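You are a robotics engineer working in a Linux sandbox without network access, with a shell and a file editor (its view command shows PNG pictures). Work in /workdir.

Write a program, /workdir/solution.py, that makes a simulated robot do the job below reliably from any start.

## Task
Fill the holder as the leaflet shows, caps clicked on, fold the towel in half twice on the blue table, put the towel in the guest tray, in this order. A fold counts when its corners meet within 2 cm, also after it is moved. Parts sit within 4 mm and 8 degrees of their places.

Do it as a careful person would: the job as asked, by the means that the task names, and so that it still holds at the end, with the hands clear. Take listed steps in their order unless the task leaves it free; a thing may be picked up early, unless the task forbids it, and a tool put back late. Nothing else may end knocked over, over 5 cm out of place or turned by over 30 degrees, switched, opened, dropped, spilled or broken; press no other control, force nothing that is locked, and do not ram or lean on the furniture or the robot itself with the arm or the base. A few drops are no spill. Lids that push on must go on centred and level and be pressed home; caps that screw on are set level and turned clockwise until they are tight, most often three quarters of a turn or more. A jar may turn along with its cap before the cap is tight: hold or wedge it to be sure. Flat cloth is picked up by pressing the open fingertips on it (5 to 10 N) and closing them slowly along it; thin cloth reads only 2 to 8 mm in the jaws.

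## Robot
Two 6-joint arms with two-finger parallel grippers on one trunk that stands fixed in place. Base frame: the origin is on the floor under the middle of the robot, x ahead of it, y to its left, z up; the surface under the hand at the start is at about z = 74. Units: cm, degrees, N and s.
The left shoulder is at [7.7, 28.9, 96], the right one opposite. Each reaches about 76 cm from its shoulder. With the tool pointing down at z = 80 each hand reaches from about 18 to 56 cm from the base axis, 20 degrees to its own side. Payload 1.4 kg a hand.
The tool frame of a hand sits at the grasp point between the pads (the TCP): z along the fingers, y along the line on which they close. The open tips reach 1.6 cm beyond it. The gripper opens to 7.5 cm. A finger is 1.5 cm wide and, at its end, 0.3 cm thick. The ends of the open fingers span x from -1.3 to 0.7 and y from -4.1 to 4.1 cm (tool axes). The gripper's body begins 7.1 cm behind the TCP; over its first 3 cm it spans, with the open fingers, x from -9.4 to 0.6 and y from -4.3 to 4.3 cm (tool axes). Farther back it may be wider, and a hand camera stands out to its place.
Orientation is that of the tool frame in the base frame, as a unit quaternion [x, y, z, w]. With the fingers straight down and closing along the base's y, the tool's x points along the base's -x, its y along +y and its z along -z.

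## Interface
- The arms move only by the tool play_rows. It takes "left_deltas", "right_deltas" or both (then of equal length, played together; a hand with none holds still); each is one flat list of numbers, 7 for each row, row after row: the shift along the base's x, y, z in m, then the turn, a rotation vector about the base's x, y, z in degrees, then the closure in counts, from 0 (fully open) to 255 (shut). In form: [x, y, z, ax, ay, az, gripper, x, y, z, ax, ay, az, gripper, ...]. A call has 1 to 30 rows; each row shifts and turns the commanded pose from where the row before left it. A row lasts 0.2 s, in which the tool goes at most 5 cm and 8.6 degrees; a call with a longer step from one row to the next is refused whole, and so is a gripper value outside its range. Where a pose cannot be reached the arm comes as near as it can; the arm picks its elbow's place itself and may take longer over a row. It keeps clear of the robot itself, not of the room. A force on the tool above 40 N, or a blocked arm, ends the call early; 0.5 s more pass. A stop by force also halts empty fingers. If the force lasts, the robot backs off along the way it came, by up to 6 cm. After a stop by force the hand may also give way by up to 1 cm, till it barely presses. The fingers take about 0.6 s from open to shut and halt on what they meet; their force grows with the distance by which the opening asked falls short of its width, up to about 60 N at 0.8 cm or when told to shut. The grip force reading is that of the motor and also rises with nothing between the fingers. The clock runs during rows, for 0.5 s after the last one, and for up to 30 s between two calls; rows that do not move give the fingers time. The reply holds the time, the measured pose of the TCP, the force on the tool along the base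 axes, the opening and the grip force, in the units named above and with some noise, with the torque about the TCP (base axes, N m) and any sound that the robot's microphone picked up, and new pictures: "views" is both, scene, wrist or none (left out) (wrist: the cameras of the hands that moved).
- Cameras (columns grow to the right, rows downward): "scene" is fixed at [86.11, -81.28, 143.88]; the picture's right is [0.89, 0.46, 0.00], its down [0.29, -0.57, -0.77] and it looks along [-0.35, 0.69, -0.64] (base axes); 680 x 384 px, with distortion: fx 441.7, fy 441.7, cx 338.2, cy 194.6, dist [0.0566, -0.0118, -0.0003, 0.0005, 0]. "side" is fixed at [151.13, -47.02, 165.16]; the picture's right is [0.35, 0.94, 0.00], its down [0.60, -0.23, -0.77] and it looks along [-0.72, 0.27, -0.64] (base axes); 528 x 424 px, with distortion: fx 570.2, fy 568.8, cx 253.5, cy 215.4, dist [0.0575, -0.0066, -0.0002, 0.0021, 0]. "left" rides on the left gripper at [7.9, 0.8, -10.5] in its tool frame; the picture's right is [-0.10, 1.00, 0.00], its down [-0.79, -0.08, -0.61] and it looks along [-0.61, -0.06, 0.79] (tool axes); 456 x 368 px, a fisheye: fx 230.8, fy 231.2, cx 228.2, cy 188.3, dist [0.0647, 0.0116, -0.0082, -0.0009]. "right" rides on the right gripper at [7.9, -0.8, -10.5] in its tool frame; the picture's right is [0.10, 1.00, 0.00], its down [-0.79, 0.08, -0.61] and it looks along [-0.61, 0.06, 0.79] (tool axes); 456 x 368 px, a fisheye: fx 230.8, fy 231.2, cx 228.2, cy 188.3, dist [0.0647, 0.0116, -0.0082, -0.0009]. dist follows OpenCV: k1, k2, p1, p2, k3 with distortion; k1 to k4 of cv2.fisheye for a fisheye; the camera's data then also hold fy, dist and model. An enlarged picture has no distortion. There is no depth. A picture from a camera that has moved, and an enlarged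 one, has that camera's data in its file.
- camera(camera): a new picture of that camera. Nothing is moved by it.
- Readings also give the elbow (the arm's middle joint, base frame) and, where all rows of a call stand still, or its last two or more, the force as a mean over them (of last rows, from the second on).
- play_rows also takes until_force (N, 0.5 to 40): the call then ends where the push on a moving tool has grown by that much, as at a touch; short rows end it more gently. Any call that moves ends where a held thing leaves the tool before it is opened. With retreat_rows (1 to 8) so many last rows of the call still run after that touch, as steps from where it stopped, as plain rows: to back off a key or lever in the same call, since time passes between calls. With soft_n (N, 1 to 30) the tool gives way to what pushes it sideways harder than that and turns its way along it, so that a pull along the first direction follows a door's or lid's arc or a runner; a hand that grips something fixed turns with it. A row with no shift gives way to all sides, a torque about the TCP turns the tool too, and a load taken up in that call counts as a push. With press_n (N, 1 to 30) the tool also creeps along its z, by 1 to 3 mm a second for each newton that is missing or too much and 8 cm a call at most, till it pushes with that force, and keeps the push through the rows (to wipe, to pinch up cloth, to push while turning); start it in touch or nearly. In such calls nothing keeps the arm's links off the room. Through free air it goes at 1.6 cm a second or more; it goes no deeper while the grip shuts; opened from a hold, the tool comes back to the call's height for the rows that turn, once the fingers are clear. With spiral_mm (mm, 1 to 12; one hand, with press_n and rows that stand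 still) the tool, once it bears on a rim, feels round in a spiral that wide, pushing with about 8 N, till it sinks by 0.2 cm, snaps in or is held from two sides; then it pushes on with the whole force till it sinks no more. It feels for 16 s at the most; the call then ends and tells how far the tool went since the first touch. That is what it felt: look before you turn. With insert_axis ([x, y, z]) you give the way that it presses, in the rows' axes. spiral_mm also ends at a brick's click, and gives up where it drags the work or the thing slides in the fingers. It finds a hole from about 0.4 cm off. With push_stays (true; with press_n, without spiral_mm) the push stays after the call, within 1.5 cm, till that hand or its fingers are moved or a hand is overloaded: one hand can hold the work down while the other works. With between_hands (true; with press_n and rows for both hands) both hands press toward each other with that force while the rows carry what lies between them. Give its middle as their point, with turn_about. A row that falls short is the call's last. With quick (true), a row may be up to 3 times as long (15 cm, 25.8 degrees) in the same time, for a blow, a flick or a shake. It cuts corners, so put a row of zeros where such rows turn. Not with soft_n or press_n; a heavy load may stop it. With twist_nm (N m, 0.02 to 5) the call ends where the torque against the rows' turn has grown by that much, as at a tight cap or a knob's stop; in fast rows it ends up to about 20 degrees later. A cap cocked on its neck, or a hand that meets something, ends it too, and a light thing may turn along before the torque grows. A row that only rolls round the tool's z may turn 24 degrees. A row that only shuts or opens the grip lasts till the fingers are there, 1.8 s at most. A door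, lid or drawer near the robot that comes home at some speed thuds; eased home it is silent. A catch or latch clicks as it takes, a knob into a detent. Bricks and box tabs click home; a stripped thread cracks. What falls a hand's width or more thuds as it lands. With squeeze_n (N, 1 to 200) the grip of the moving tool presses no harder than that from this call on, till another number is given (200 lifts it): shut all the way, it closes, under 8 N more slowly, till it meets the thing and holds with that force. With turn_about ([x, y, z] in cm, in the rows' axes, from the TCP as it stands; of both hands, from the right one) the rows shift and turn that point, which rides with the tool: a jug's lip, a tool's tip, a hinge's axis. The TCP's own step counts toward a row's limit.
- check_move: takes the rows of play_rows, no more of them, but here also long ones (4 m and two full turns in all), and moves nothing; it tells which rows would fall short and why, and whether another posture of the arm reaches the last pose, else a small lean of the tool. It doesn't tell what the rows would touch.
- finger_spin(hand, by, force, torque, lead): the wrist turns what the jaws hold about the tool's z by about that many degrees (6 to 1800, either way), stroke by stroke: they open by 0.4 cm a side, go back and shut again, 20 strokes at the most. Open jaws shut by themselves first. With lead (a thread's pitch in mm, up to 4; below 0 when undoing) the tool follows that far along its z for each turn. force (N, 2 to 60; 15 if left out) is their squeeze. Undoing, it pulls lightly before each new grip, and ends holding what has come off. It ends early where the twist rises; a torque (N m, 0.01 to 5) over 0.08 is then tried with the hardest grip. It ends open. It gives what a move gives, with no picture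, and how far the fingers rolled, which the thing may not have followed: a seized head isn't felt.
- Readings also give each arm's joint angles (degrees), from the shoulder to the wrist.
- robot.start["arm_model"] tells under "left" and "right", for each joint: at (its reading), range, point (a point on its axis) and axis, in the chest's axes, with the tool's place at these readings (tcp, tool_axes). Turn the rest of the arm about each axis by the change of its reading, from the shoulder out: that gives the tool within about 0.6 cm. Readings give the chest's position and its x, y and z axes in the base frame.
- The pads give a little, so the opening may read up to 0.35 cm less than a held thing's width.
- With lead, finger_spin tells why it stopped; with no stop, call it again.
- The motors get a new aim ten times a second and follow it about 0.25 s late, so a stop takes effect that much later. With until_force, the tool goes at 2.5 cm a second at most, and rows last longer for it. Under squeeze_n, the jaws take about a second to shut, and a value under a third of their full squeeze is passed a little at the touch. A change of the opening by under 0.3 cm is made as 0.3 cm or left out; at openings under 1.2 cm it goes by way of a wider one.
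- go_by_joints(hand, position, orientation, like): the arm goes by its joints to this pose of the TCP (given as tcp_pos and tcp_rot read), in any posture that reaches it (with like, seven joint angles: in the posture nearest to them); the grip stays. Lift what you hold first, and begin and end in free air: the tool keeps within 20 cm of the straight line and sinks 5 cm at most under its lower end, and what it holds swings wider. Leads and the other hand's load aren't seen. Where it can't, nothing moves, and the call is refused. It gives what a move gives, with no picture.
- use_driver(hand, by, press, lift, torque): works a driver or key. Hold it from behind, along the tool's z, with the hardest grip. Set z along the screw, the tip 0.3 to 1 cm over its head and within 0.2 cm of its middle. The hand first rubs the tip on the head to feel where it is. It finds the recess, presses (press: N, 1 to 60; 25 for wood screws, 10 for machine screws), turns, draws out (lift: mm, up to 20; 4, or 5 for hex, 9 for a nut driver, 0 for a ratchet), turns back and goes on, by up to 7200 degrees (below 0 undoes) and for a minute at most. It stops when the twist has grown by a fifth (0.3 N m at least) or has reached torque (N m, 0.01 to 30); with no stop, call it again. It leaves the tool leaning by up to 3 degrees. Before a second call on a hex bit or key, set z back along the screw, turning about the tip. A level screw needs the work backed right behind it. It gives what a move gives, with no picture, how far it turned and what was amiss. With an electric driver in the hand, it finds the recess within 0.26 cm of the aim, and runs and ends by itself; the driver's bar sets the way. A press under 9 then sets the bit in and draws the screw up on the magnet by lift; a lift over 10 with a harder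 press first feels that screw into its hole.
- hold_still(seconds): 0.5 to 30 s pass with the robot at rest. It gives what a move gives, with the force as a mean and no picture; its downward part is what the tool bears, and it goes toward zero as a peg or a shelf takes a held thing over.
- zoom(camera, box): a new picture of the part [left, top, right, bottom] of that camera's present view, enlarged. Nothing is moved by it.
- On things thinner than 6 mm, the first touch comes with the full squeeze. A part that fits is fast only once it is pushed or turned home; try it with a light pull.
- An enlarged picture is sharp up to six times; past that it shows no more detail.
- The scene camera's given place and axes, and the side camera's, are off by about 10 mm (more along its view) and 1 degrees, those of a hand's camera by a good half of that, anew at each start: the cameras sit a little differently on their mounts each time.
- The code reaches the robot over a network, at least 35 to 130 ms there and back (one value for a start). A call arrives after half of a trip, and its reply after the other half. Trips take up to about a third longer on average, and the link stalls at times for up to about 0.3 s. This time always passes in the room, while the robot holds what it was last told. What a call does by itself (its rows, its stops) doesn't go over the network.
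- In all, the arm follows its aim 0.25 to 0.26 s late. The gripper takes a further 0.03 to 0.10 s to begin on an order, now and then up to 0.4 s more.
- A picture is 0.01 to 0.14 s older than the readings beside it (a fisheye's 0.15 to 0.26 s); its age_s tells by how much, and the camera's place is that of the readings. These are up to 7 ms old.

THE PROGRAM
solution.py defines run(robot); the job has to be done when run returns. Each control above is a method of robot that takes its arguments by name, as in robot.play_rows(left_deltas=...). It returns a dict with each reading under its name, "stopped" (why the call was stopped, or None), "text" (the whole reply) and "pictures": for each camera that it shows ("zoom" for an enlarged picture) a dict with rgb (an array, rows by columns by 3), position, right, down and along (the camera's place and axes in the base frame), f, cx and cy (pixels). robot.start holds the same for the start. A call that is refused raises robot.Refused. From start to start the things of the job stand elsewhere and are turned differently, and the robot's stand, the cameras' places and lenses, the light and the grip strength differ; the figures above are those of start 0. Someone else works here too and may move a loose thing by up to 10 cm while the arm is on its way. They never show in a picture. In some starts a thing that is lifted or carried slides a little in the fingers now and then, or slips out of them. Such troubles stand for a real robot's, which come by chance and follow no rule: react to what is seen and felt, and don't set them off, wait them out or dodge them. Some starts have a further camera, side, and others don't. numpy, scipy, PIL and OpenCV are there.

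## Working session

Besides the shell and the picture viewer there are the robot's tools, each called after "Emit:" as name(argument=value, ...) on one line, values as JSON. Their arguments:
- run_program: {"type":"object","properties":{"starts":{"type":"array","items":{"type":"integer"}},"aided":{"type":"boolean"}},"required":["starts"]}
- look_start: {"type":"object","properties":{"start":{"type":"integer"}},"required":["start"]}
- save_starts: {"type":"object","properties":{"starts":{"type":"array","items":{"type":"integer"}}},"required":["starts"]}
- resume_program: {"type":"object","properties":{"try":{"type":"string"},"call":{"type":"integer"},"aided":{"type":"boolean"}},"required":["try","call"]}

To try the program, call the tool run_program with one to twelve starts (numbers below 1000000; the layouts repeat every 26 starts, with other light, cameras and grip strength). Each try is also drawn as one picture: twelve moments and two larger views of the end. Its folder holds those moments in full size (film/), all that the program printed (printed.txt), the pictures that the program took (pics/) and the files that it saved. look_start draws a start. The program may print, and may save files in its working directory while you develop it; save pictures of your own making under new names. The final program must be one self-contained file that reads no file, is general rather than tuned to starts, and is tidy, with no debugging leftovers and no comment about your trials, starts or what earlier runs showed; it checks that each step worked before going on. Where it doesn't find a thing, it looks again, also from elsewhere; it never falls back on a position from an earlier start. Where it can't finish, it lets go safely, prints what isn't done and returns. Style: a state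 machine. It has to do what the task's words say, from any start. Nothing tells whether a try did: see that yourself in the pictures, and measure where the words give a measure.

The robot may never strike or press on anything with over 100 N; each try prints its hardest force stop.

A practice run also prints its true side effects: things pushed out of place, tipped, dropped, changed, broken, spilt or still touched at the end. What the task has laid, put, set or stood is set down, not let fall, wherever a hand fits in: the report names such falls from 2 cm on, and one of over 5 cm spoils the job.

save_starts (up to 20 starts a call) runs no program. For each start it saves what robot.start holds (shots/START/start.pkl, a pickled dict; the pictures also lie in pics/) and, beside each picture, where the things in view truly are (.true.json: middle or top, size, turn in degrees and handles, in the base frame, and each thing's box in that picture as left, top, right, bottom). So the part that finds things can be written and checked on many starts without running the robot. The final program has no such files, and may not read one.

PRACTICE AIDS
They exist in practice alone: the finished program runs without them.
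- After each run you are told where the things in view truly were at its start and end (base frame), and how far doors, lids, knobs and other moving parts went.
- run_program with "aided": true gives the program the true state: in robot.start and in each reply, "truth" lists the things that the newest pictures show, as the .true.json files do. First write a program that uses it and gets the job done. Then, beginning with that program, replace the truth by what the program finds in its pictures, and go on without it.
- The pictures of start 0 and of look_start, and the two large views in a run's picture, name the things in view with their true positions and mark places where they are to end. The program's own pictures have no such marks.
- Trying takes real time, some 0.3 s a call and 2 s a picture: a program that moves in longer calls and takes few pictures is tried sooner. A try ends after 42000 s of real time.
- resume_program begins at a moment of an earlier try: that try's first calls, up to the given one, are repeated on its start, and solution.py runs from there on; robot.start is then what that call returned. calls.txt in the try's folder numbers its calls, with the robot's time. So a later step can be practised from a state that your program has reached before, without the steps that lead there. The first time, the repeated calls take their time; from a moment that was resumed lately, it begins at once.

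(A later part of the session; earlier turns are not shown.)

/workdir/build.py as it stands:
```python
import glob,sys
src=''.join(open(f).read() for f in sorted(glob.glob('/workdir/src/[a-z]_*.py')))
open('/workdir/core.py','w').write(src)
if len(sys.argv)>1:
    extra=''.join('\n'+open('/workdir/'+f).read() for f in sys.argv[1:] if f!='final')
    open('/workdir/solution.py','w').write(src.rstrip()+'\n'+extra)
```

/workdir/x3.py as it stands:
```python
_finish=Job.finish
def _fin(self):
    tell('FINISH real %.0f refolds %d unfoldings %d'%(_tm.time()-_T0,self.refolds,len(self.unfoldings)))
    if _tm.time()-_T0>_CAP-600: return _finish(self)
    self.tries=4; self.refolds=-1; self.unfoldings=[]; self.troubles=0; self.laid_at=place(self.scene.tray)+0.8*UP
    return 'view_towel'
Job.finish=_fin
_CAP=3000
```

```bash
cd /workdir && cat src/h_strokes.py
```

```text
# ---------------------------------------------------------------------------------------------
# Planning the ways of the towel
# ---------------------------------------------------------------------------------------------

NIP = np.array([0.2, 0.0, 1.6])
TILTS = np.arange(-25, 76, 7.5)
SWIVELS_ON_CLOTH = np.arange(-60, 61, 20)
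LEANS = np.array([-20, -10, 0, 12, 24, 36, 48])
# Degrees by which the hand's stance may stray: while the cloth lies, bends, hangs from both hands and from one.
FIRM, EASY, FREE, LOOSE = 5, 20, 35, 60
SHAKING_HEIGHTS = (48, 43, 38)
DEAR = 10


class EdgeGrip:
    """A pinch across an edge: one fingertip bears on the cloth, the other sweeps the hem up against it.

    The first rests so high over the table and drags the cloth for a share of the closing. The hand therefore leans more
    and more as it closes: by the degrees given at least, and further where the arm can.
    """

    def __init__(self, layers, along, opening, lean, rest, press=5.0, drag=0.0, clear=1.0, floor=-0.3, rows=8):
        self.layers, self.along, self.opening, self.lean, self.press, self.clear = layers, along, opening, lean, press, clear
        self.hem, self.gaps = opening - clear, np.linspace(opening, min(1 + 0.3 * layers, 1.6), rows)
        leans = np.degrees(np.arcsin(rest / (self.gaps + 0.3)))
        self.outer_finger = stroke(along, clear - (1 - drag) * (opening - self.gaps), floor, leans, 0)
        self.start = np.array([[min(3.5, along + 2), -1, 10, leans[0], EASY], [along, -self.hem, 0, self.lean, FIRM]])


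def stroke(along, outward, height, lean, give):
    """A way for the fingertips in the axes of a corner."""
    return np.stack(np.broadcast_arrays(along, outward, height, lean, give), -1).astype(float)


def first_fold_strokes(grip):
    """Peeling the towel up, laying its lower half away from the robot, and bringing the upper half back.

    The lower edge must meet the table on a shallow slope, or it would roll under.
    """
    angles, radius = np.radians([90, 70, 55, 35, 20, 0]), 12.25 - grip.hem
    peel = stroke(0, -grip.hem - np.array([1, 4]), [6, 14], grip.lean, 10)
    lay = stroke(0, [4, 3, -0.5, -4, -6.5, -10.4, -13.5, -14.5], [27, 25.2, 24, 23, 22, 18.5, 15.5, 12.5], grip.lean, 10)
    arc = stroke(0, radius * np.cos(angles) - 12.25, 1.7 + 0.9 * radius * np.sin(angles), grip.lean, [10] * 5 + [FIRM])
    return np.r_[grip.start, peel], np.r_[lay, arc]


def second_fold_stroke(grip):
    """The pinch, an arc to the strip's other end, and the way out from under the hem."""
    angles, radius = np.radians(np.arange(18, 181, 18)), LONG / 2 - grip.hem - 1.05
    shares = (1 - np.cos(angles)) / 2
    arc = stroke(grip.along, -grip.hem - 2 * radius * shares, 2.8 * shares + 0.8 * radius * np.sin(angles),
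                 np.linspace(grip.lean, 5, 10), [EASY] * 9 + [15])
    return np.r_[grip.start, arc, arc[-1:] + (0, -2.5, 3.5, 0, 0)]


def carry_strokes(grip):
    """Lifting the stack by its corners, and laying it down with the crease first."""
    sunk = np.array([-4, 0, 1.5, 3.5, 6, 10, 14, 17.7])
    ahead = 0.85 * sunk.clip(0) + 4 * (1 - np.exp(-(sunk + 1).clip(0) / 4))
    aside = np.interp(sunk, (2, 17.7), (1.6 * (6.7 - grip.along), 0))
    lift = stroke(grip.along + aside[0] * np.array([0, 0.1, 0.3, 0.6]), -grip.hem - np.array([1, 4, 9, 13]), [5, 11, 17, 23],
                  grip.lean, [10, 15, EASY, EASY])
    lay = stroke(grip.along + aside, ahead - ahead[-1] - 3.2, 19 - sunk, np.linspace(35, 40, 8), [EASY] + [8] * 6 + [FIRM])
    return np.r_[grip.start, lift], lay


SHEET_GRIP = EdgeGrip(layers=1, along=2.0, opening=4.2, lean=15, rest=0.43)
HEM_GRIP = EdgeGrip(layers=1, along=0.0, opening=3.5, lean=15, rest=0.43)
STRIP_GRIP = EdgeGrip(layers=2, along=6.5, opening=5.0, lean=22, rest=0.8, drag=0.1)
STACK_GRIP = EdgeGrip(layers=4, along=5.0, opening=7.4, lean=26, rest=1.2, press=12.0, drag=0.25, rows=15)
# With both fingertips lightly on the cloth, only its top layer comes along.
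TOP_GRIP = EdgeGrip(layers=0, along=2.0, opening=3.2, lean=0, rest=0.0, press=2.0, clear=-1.5, floor=-0.8)
PEEL, FIRST_FOLD = first_fold_strokes(HEM_GRIP)
SECOND_FOLD = second_fold_stroke(STRIP_GRIP)
LIFT_STACK, LAY_STACK = carry_strokes(STACK_GRIP)


def effort(arm, poses, opening):
    """How awkward poses are for an arm: without end where they are out of reach or something is in the way."""
    angles, slack = arm.reach(poses)
    cost, near = np.full(slack.shape, np.inf), slack > 1
    centres, radii = arm.balls(angles[near], opening)
    over_table = np.where(radii > 1.3, centres[..., 2] - TABLE_Z - 1.5, 9)
    room = (np.minimum(arm.scene.gap(centres, hollow=True), over_table) - radii) * np.where(radii < 0.7, 2.5, 1)
    room = np.minimum(room.min(-1), arm.body_room(angles[near], opening))
    cost[near] = np.where(room > 0.3, 8 / np.minimum(slack[near], 16) + 1 / np.clip(room, 0.3, 3), np.inf)
    return cost


class Course:
    """An arm's way through frames for its fingertips, priced for each stance (tilt) of the hand.

    At each frame the hand may tilt and swivel from that stance by about the degrees given, and lean more or less.
    """

    def __init__(self, arm, frames, give, opening, swivels=(0,), leans=(0,)):
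        stances, choices = grid([0], TILTS), grid(swivels, TILTS, leans)
        holds = turn(0, -choices[:, 2]) @ tool_pose(0 * UP, *choices[:, :2].T) @ shift(-NIP)
        self.options = frames[..., None, :, :] @ holds
        straying = (norm(stances[:, None] - choices[:, :2]) / np.reshape(give, (-1, 1, 1))) ** 2
        leaning = (choices[:, 2] / np.where(place(frames)[..., 2:] > TABLE_Z + 1, 30, 3)) ** 2
        cost = (effort(arm, self.options, opening) + leaning)[..., None, :] + straying
        self.picks, cost = cost.argmin(-1), cost.min(-1)
        self.costs = cost.mean(-2) + 0.3 * cost.max(-2) + abs(TILTS - 10) / 40
        self.arm, self.cost = arm, self.costs.min(-1)

    @classmethod
    def along(cls, arm, opening, *parts, **freedom):
        """The course for strokes, each given with its corner."""
        frames = np.concatenate([corner.frames(rows) for corner, rows in parts], -3)
        return cls(arm, frames, np.concatenate([rows[:, 4] for _, rows in parts]), opening, **freedom)

    def poses(self, stance=None):
        stance = self.costs.argmin() if stance is None else stance
        if np.isinf(self.costs[stance]):
            raise Trouble(f'the {self.arm.hand} arm has no way with the towel')
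        return self.options[np.arange(len(self.options)), self.picks[:, stance]]


def hem_course(arm, facing, *parts, leans=LEANS):
    """The course of a hand that holds the long edge beside a corner; each stroke is given with its corner."""
    course = Course.along(arm, HEM_GRIP.opening, *[(corner.hem(facing), rows) for corner, rows in parts], leans=facing * leans)
    course.facing = facing
    return course


def hanging_course(arm, facing, frames, give=FREE, pinches=np.empty((0, 4, 4)), opening=3.0):
    """A course on which the towel hangs from a hand that faces left (1), right (-1) or about ahead (0)."""
    freedom = dict(leans=facing * LEANS) if facing else dict(swivels=SWIVELS_ON_CLOTH)
    gives = [FIRM, 10, EASY][:len(pinches)] + [EASY if facing else give] * len(frames)
    course = Course(arm, np.r_[pinches, frames @ turn(2, 90 * facing) @ turn(0, -12 * facing)], gives, opening, **freedom)
    course.facing = facing
    return course


def cheapest(courses):
    return min(courses, key=lambda course: course.cost)


def apart(courses):
    """The least distance between the two arms along their courses."""
    (left, left_radii), (right, right_radii) = (course.arm.balls(course.arm.reach(course.poses())[0], 3.5) for course in courses)
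    return (norm(left[:, :, None] - right[:, None]) - left_radii[:, None] - right_radii).min()


def feasible(courses, dearest=DEAR):
    return all(course.cost < dearest for course in courses) and apart(courses) > 2


def room_round(scene, frames, length, depth):
    cloth = carry(frames, grid(np.linspace(0, depth, 6), np.linspace(-0.5, 0.5, 13) * length, [1]))
    return np.minimum(scene.gap(cloth), scene.inset(cloth) - 1.5).min(-1)


def sites(scene, length, depth):
    """Free rectangles on the table, as the middles of their near sides, and the room round them."""
    along, inset, yaw = grid(np.arange(-33, 25, 3), np.arange(4, 17, 1.5), [-16, -8, 0, 8, 16]).T
    along = along + carry(inverse(scene.table), place(scene.holder))[0]
    frames = scene.table @ shift(np.c_[along, inset, 0 * yaw]) @ turn(2, 90 + yaw)
    room = room_round(scene, frames, length, depth)
    return frames[room > 1.5], room[room > 1.5]


class Berth:
    """An arm's ways of laying a stack in the tray: with its corners at either end, and a little askew if need be."""

    def __init__(self, arm, side):
        end, skew, aside, along = grid([0, 180], np.arange(-24, 25, 8), np.arange(-2.4, 2.5, 1.2), [-1.5, 0, 1.5]).T
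        frames = (arm.scene.tray @ turn(2, end) @ shift(np.c_[aside, along, 0 * end]) @ turn(2, skew)
                  @ shift([-SHORT / 4 - 0.7, side * LONG / 4, 0]))
        sideways = abs(skew) / 6 + abs(aside)
        for allowed in (1.4, 2.8, 4.1):
            fits = sideways < allowed
            self.courses = [Course.along(arm, 4, (Corner(frame, side), LAY_STACK), leans=side * LEANS) for frame in frames[fits]]
            costs = np.array([course.costs for course in self.courses]) + (0.6 * sideways ** 2 + abs(along) / 3)[fits, None]
            if costs.min() < DEAR or norm(place(arm.scene.tray) - arm.linkage.base) > 85:
                break
        self.picks, self.costs = costs.argmin(0), costs.min(0)

    def poses(self, stance):
        return self.courses[self.picks[stance]].poses(stance)


def swing_to(arm, goal):
    """The way to a pose on which the hanging stack keeps off the bottles: the arm draws in or rises if need be."""
    shares, ways = np.linspace(0, 1, 13)[1:, None], []
    for delay, inward, lift in grid([1, 3], [0, 6, 12], [0, 4, 8]):
        angles = arm.angles + (arm.reach(goal)[0] - arm.angles) * shares ** (1, delay, delay, delay, 1, 1)
        poses = arm.drift @ arm.calibration.true_links(arm.hand, angles)[:, 6]
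        poses = shift((lift * UP - inward * level(arm.heading_to(place(poses)))) * np.sin(np.pi * shares)) @ poses
        hem = place(poses @ shift(NIP))[:, None] + np.r_[4.5 * CIRCLE, 9 * CIRCLE] - (LONG / 2 + 1) * UP
        room = box_gap(arm.scene.holder, (-13, -1.7, -20), (13, 1.7, CEILING - TABLE_Z), hem).min(1)
        ways.append((effort(arm, poses, 1.5).clip(0, 50).max() + (delay + inward + lift) / 12 - room.clip(-9, 2.5).sum(), poses))
    return min(ways, key=lambda way: way[0])[1]


def hem_costs(arms, edges, rows, leans=LEANS[2::2]):
    """What a stroke costs both arms from the ends of each of these long edges."""
    return sum(np.min([hem_course(arm, facing, (corner, rows), leans=leans).cost for facing in (1, -1)], 0)
               for arm, corner in zip(arms, Corner.pair(edges)))


def folding_site(arms):
    """Where the strip's open side should lie so that all that follows is in reach, and the side of its flap."""
    frames, room = sites(arms[0].scene, LONG + 2, SHORT / 2 + 0.5)
    first = 12 / np.minimum(room, 6) + hem_costs(arms, frames, FIRST_FOLD[[-1]])
    near = first < first.min() + DEAR
    frames, first = frames[near], 12 / np.minimum(room[near], 6) + hem_costs(arms, frames[near], FIRST_FOLD[[0, 7, -1]])
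    frames, first = frames[np.isfinite(first)], first[np.isfinite(first)]
    ends, plans = Corner.pair(frames), []
    for flap, end in (ends, ends[::-1]):
        berths = {arm: Berth(arm, end.side).costs for arm in arms}
        carries = [(Course.along(arm, STACK_GRIP.opening, (end, LIFT_STACK[[1, -1]])).costs + berth).min(-1)
                   for arm, berth in berths.items() if np.isfinite(berth).any()]
        cost = first + np.min(carries, 0, initial=np.inf)
        for index in np.argsort(cost)[:min(40, np.isfinite(cost).sum())]:
            flips = (Corner(flap.pose[index] @ shift([(0, 0, 0), (-2, 0, 0)]), flap.side), SECOND_FOLD[1::2])
            second = np.min([Course.along(arm, STRIP_GRIP.opening, flips).cost for arm in arms], 0).clip(0, (np.inf, DEAR)).mean()
            plans.append((cost[index] + second, index, flap.side))
    cost, index, side = min(plans, default=(np.inf, 0, 0))
    if np.isinf(cost):
        raise Trouble('there is no place to fold the towel')
    return frames[index], side


def spreading_stroke(hang, depth, run_up):
    """Laying a towel that hangs so far from two hands away from the robot; a long run-up keeps its lower edge flat."""
    heights = np.r_[hang + np.array([3, 1.2, -1.6, -4.5]), np.linspace(hang - 8, 2.5, 4)]
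    ahead = np.r_[-run_up, 1 - run_up, 5.2 - run_up / 2, 9.3, hang - heights[4:] + (5.3, 5.5, 4.2, 2.5)]
    return stroke(np.minimum(ahead, depth - 2), 0, heights, 0, FREE)


def spreading_site(arms):
    """The place where the towel can be laid out deepest with its near corners easy to pinch, and that depth."""
    scene, (frames, _) = arms[0].scene, sites(arms[0].scene, LONG + 4, 16)
    pinches = sum(hem_costs(arms, frames @ shift(stray), PEEL[:2], LEANS[2:3]) for stray in ((-2, 1, 0), (3, -1, 0))) / 2
    near = pinches < pinches.min() + DEAR
    frames, pinches, plans = frames[near], pinches[near], []
    for depth in (26, 24, 22, 19, 16):
        room = room_round(scene, frames, LONG + 4, depth)
        for index in np.flatnonzero(room > 1.5):
            plans.append((pinches[index] + 6 / min(room[index], 4) - depth / 2.5, index, depth))
    for _, index, depth in sorted(plans):
        strokes = [corner.frames(spreading_stroke(SHORT - 1.5, depth, 4)) for corner in Corner.pair(frames[index], LONG - 2)]
        if feasible([hanging_course(arm, 0, way) for arm, way in zip(arms, strokes)], DEAR / 2):
            return frames[index], depth
    raise Trouble('there is no place to spread the towel')


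def plan_fold(arms, footprint, tips, site, least):
    """Both arms' courses for the first fold and the corners they start from, if a long edge lies flat."""
    for pair in permutations([tip for tip in tips if tip.flat and tip.corner.score > least], 2):
        left, right = corners = [tip.corner for tip in pair]
        in_line = max(left.points_to(right.point), right.points_to(left.point)) < 30
        if left.side > right.side and in_line and footprint.promise(*pair) > 2:
            courses = [cheapest(hem_course(arm, facing, (corner, PEEL), (end, FIRST_FOLD)) for facing in (1, -1))
                       for arm, corner, end in zip(arms, corners, Corner.pair(site))]
            if feasible(courses):
                return courses, corners
    return None


def course_from(arm, tip, frames, give, other=None, top=None):
    """The easiest course that begins with a pinch at a tip of the towel and goes on through these frames.

    The towel hangs smoothest from a pinch across the edge that leads to the other hand's tip.
    Given the height of the top layer, the hand takes only that.
    """
    def side_for(heading):
        return 1 if wrap(heading - azimuth(frames[0, :3, 0])) > 0 else -1

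    def way(grip, nip, outward, price):
        side = side_for(outward)
        return grip, Corner(flat_pose(*nip[:2], outward - 90 * side) @ shift([-grip.along, side * grip.hem, 0]), side), 0, price

    corner = tip.corner
    ways = [way(TOP_GRIP if top else STRIP_GRIP, tip.point - 4 * level(tip.outward), tip.outward + swing, 2 + abs(swing) / 25)
            for swing in (0, -25, 25, -50, 50)]
    if tip.flat and not top:
        ways.append(way(SHEET_GRIP, place(corner.frames(SHEET_GRIP.start)[1]), corner.heading + 90 * corner.side, 1.5))
    if tip.flat and other and corner.points_to(other.point) < 20:
        ways += [(HEM_GRIP, hem, side_for(hem.heading), -1) for hem in map(corner.hem, (1, -1))]
    courses = []
    for grip, hem, facing, price in ways:
        hem = Corner(raised(hem.pose, top or 0), hem.side)
        pinches = raised(hem.frames(grip.start)[1], np.array([0, 4, 10.5]))
        course = hanging_course(arm, facing, frames, give, pinches, grip.opening + 2)
        fingers = place(hem.frames(stroke(grip.along, np.linspace(-grip.hem, grip.clear, 6), 0, 0, 0)))
        astride_rim = abs(arm.scene.within_tray(fingers)).min() < 1.5
        course.grip, course.hem, course.cost = grip, hem, course.cost + price + DEAR * astride_rim
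        courses.append(course)
    return cheapest(courses)


def plan_spread(arms, tips, site):
    """Both arms' courses from a pinch at two tips of the towel to where it hangs over the site."""
    tips = sorted(tips, key=lambda tip: -tip.point @ site[:3, 1])
    middles = raised(between(edge_between(*tips), site @ shift([-1.5, 0, 0]), [0.1, 0.3, 0.55, 0.8, 1]),
                     np.array([17, 23, 27, 29, 29]))
    ends = Corner.pair(middles, norm(tips[0].point - tips[1].point) - 8)
    courses = [course_from(arm, tip, end.pose, FREE, other) for arm, tip, other, end in zip(arms, tips, tips[::-1], ends)]
    return courses if feasible(courses) else None


def plan_laying(holds, site, depth, span):
    """Courses that lay the hanging towel out: from lower down, less deep, to one side or more steeply if need be.

    The ends of a diagonal are pinched again afterward, so they are kept well off the far things.
    """
    hang = np.clip(LONG * SHORT / (span + 3) - 1.5, 22, 33)
    depth = min(depth, 20) if span > LONG + 1 else depth
    changes = grid([0, 2, 5], [0, 4, 8, 12], [0, 3, -3, 7, -7], [0, 3, 6])
    for lower, shorter, aside, steeper in changes[np.argsort(abs(changes) @ (2, 1, 0.7, 0.6))]:
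        way = spreading_stroke(hang - lower, depth - shorter, 7.5 - steeper)
        courses = [hanging_course(hold.arm, hold.facing, end.frames(way))
                   for hold, end in zip(holds, Corner.pair(site @ shift([0, aside, 0]), span))]
        if feasible(courses):
            return courses
    raise Trouble('there is no room to lay the towel out')


def shaking_lane(scene, site, depth):
    """The ends of a free line across the middle of the spreading site."""
    lanes = carry(site @ shift(grid([min(depth, 22) / 2], [0, 3, -3, 6, -6, 9, -9], [0])), [(0, 24, 0), (0, -24, 0)])
    return lanes[scene.gap(lanes + UP).min(1).clip(0, 6).argmax()]


def halves(lane):
    return np.linspace(*lane, 5)[[[0, 2], [1, 3], [2, 4]]]


def shaking_frames(arm, nip, lanes, height):
    """Ways from a pinch up to where the towel hangs free, and down a slope that lays it out in a lane."""
    shares = np.array([(0.1, 0.1, 0.45), (0.3, 0.3, 0.68), (0.65, 0.65, 0.88), (1, 1, 1)])
    for lane in lanes:
        for start, end in (lane, lane[::-1]):
            points = np.r_[nip + (start + height * UP - nip) * shares, np.linspace(start + height * UP, end + 2 * UP, 7)[1:]]
            yield shift(points) @ turn(2, arm.heading_to(points))


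def plan_shake(arms, tips, lanes, top=None):
    """The easiest course that hangs the towel from one of its tips, the first if it can be, and lays it in a lane."""
    for tip in tips:
        for height in SHAKING_HEIGHTS:
            course = cheapest(course_from(arm, tip, frames, LOOSE, top=top) for arm in arms
                              for frames in shaking_frames(arm, tip.point - 3 * level(tip.outward), lanes, height))
            if course.cost < DEAR:
                return course
    return None


def plan_rescue(arms, lane):
    """The easiest course on which one of the hands that still hold the towel lays it in a lane, or in a part of it."""
    for lanes, height in product(([lane], halves(lane)), SHAKING_HEIGHTS):
        course = cheapest(hanging_course(arm, 0, frames, LOOSE) for arm in arms
                          for frames in shaking_frames(arm, nip_of(arm), lanes, height))
        if course.cost < DEAR:
            return course
    return None
```

```bash
cd /workdir && python build.py dev.py x3.py
```

```text
(no output)
```

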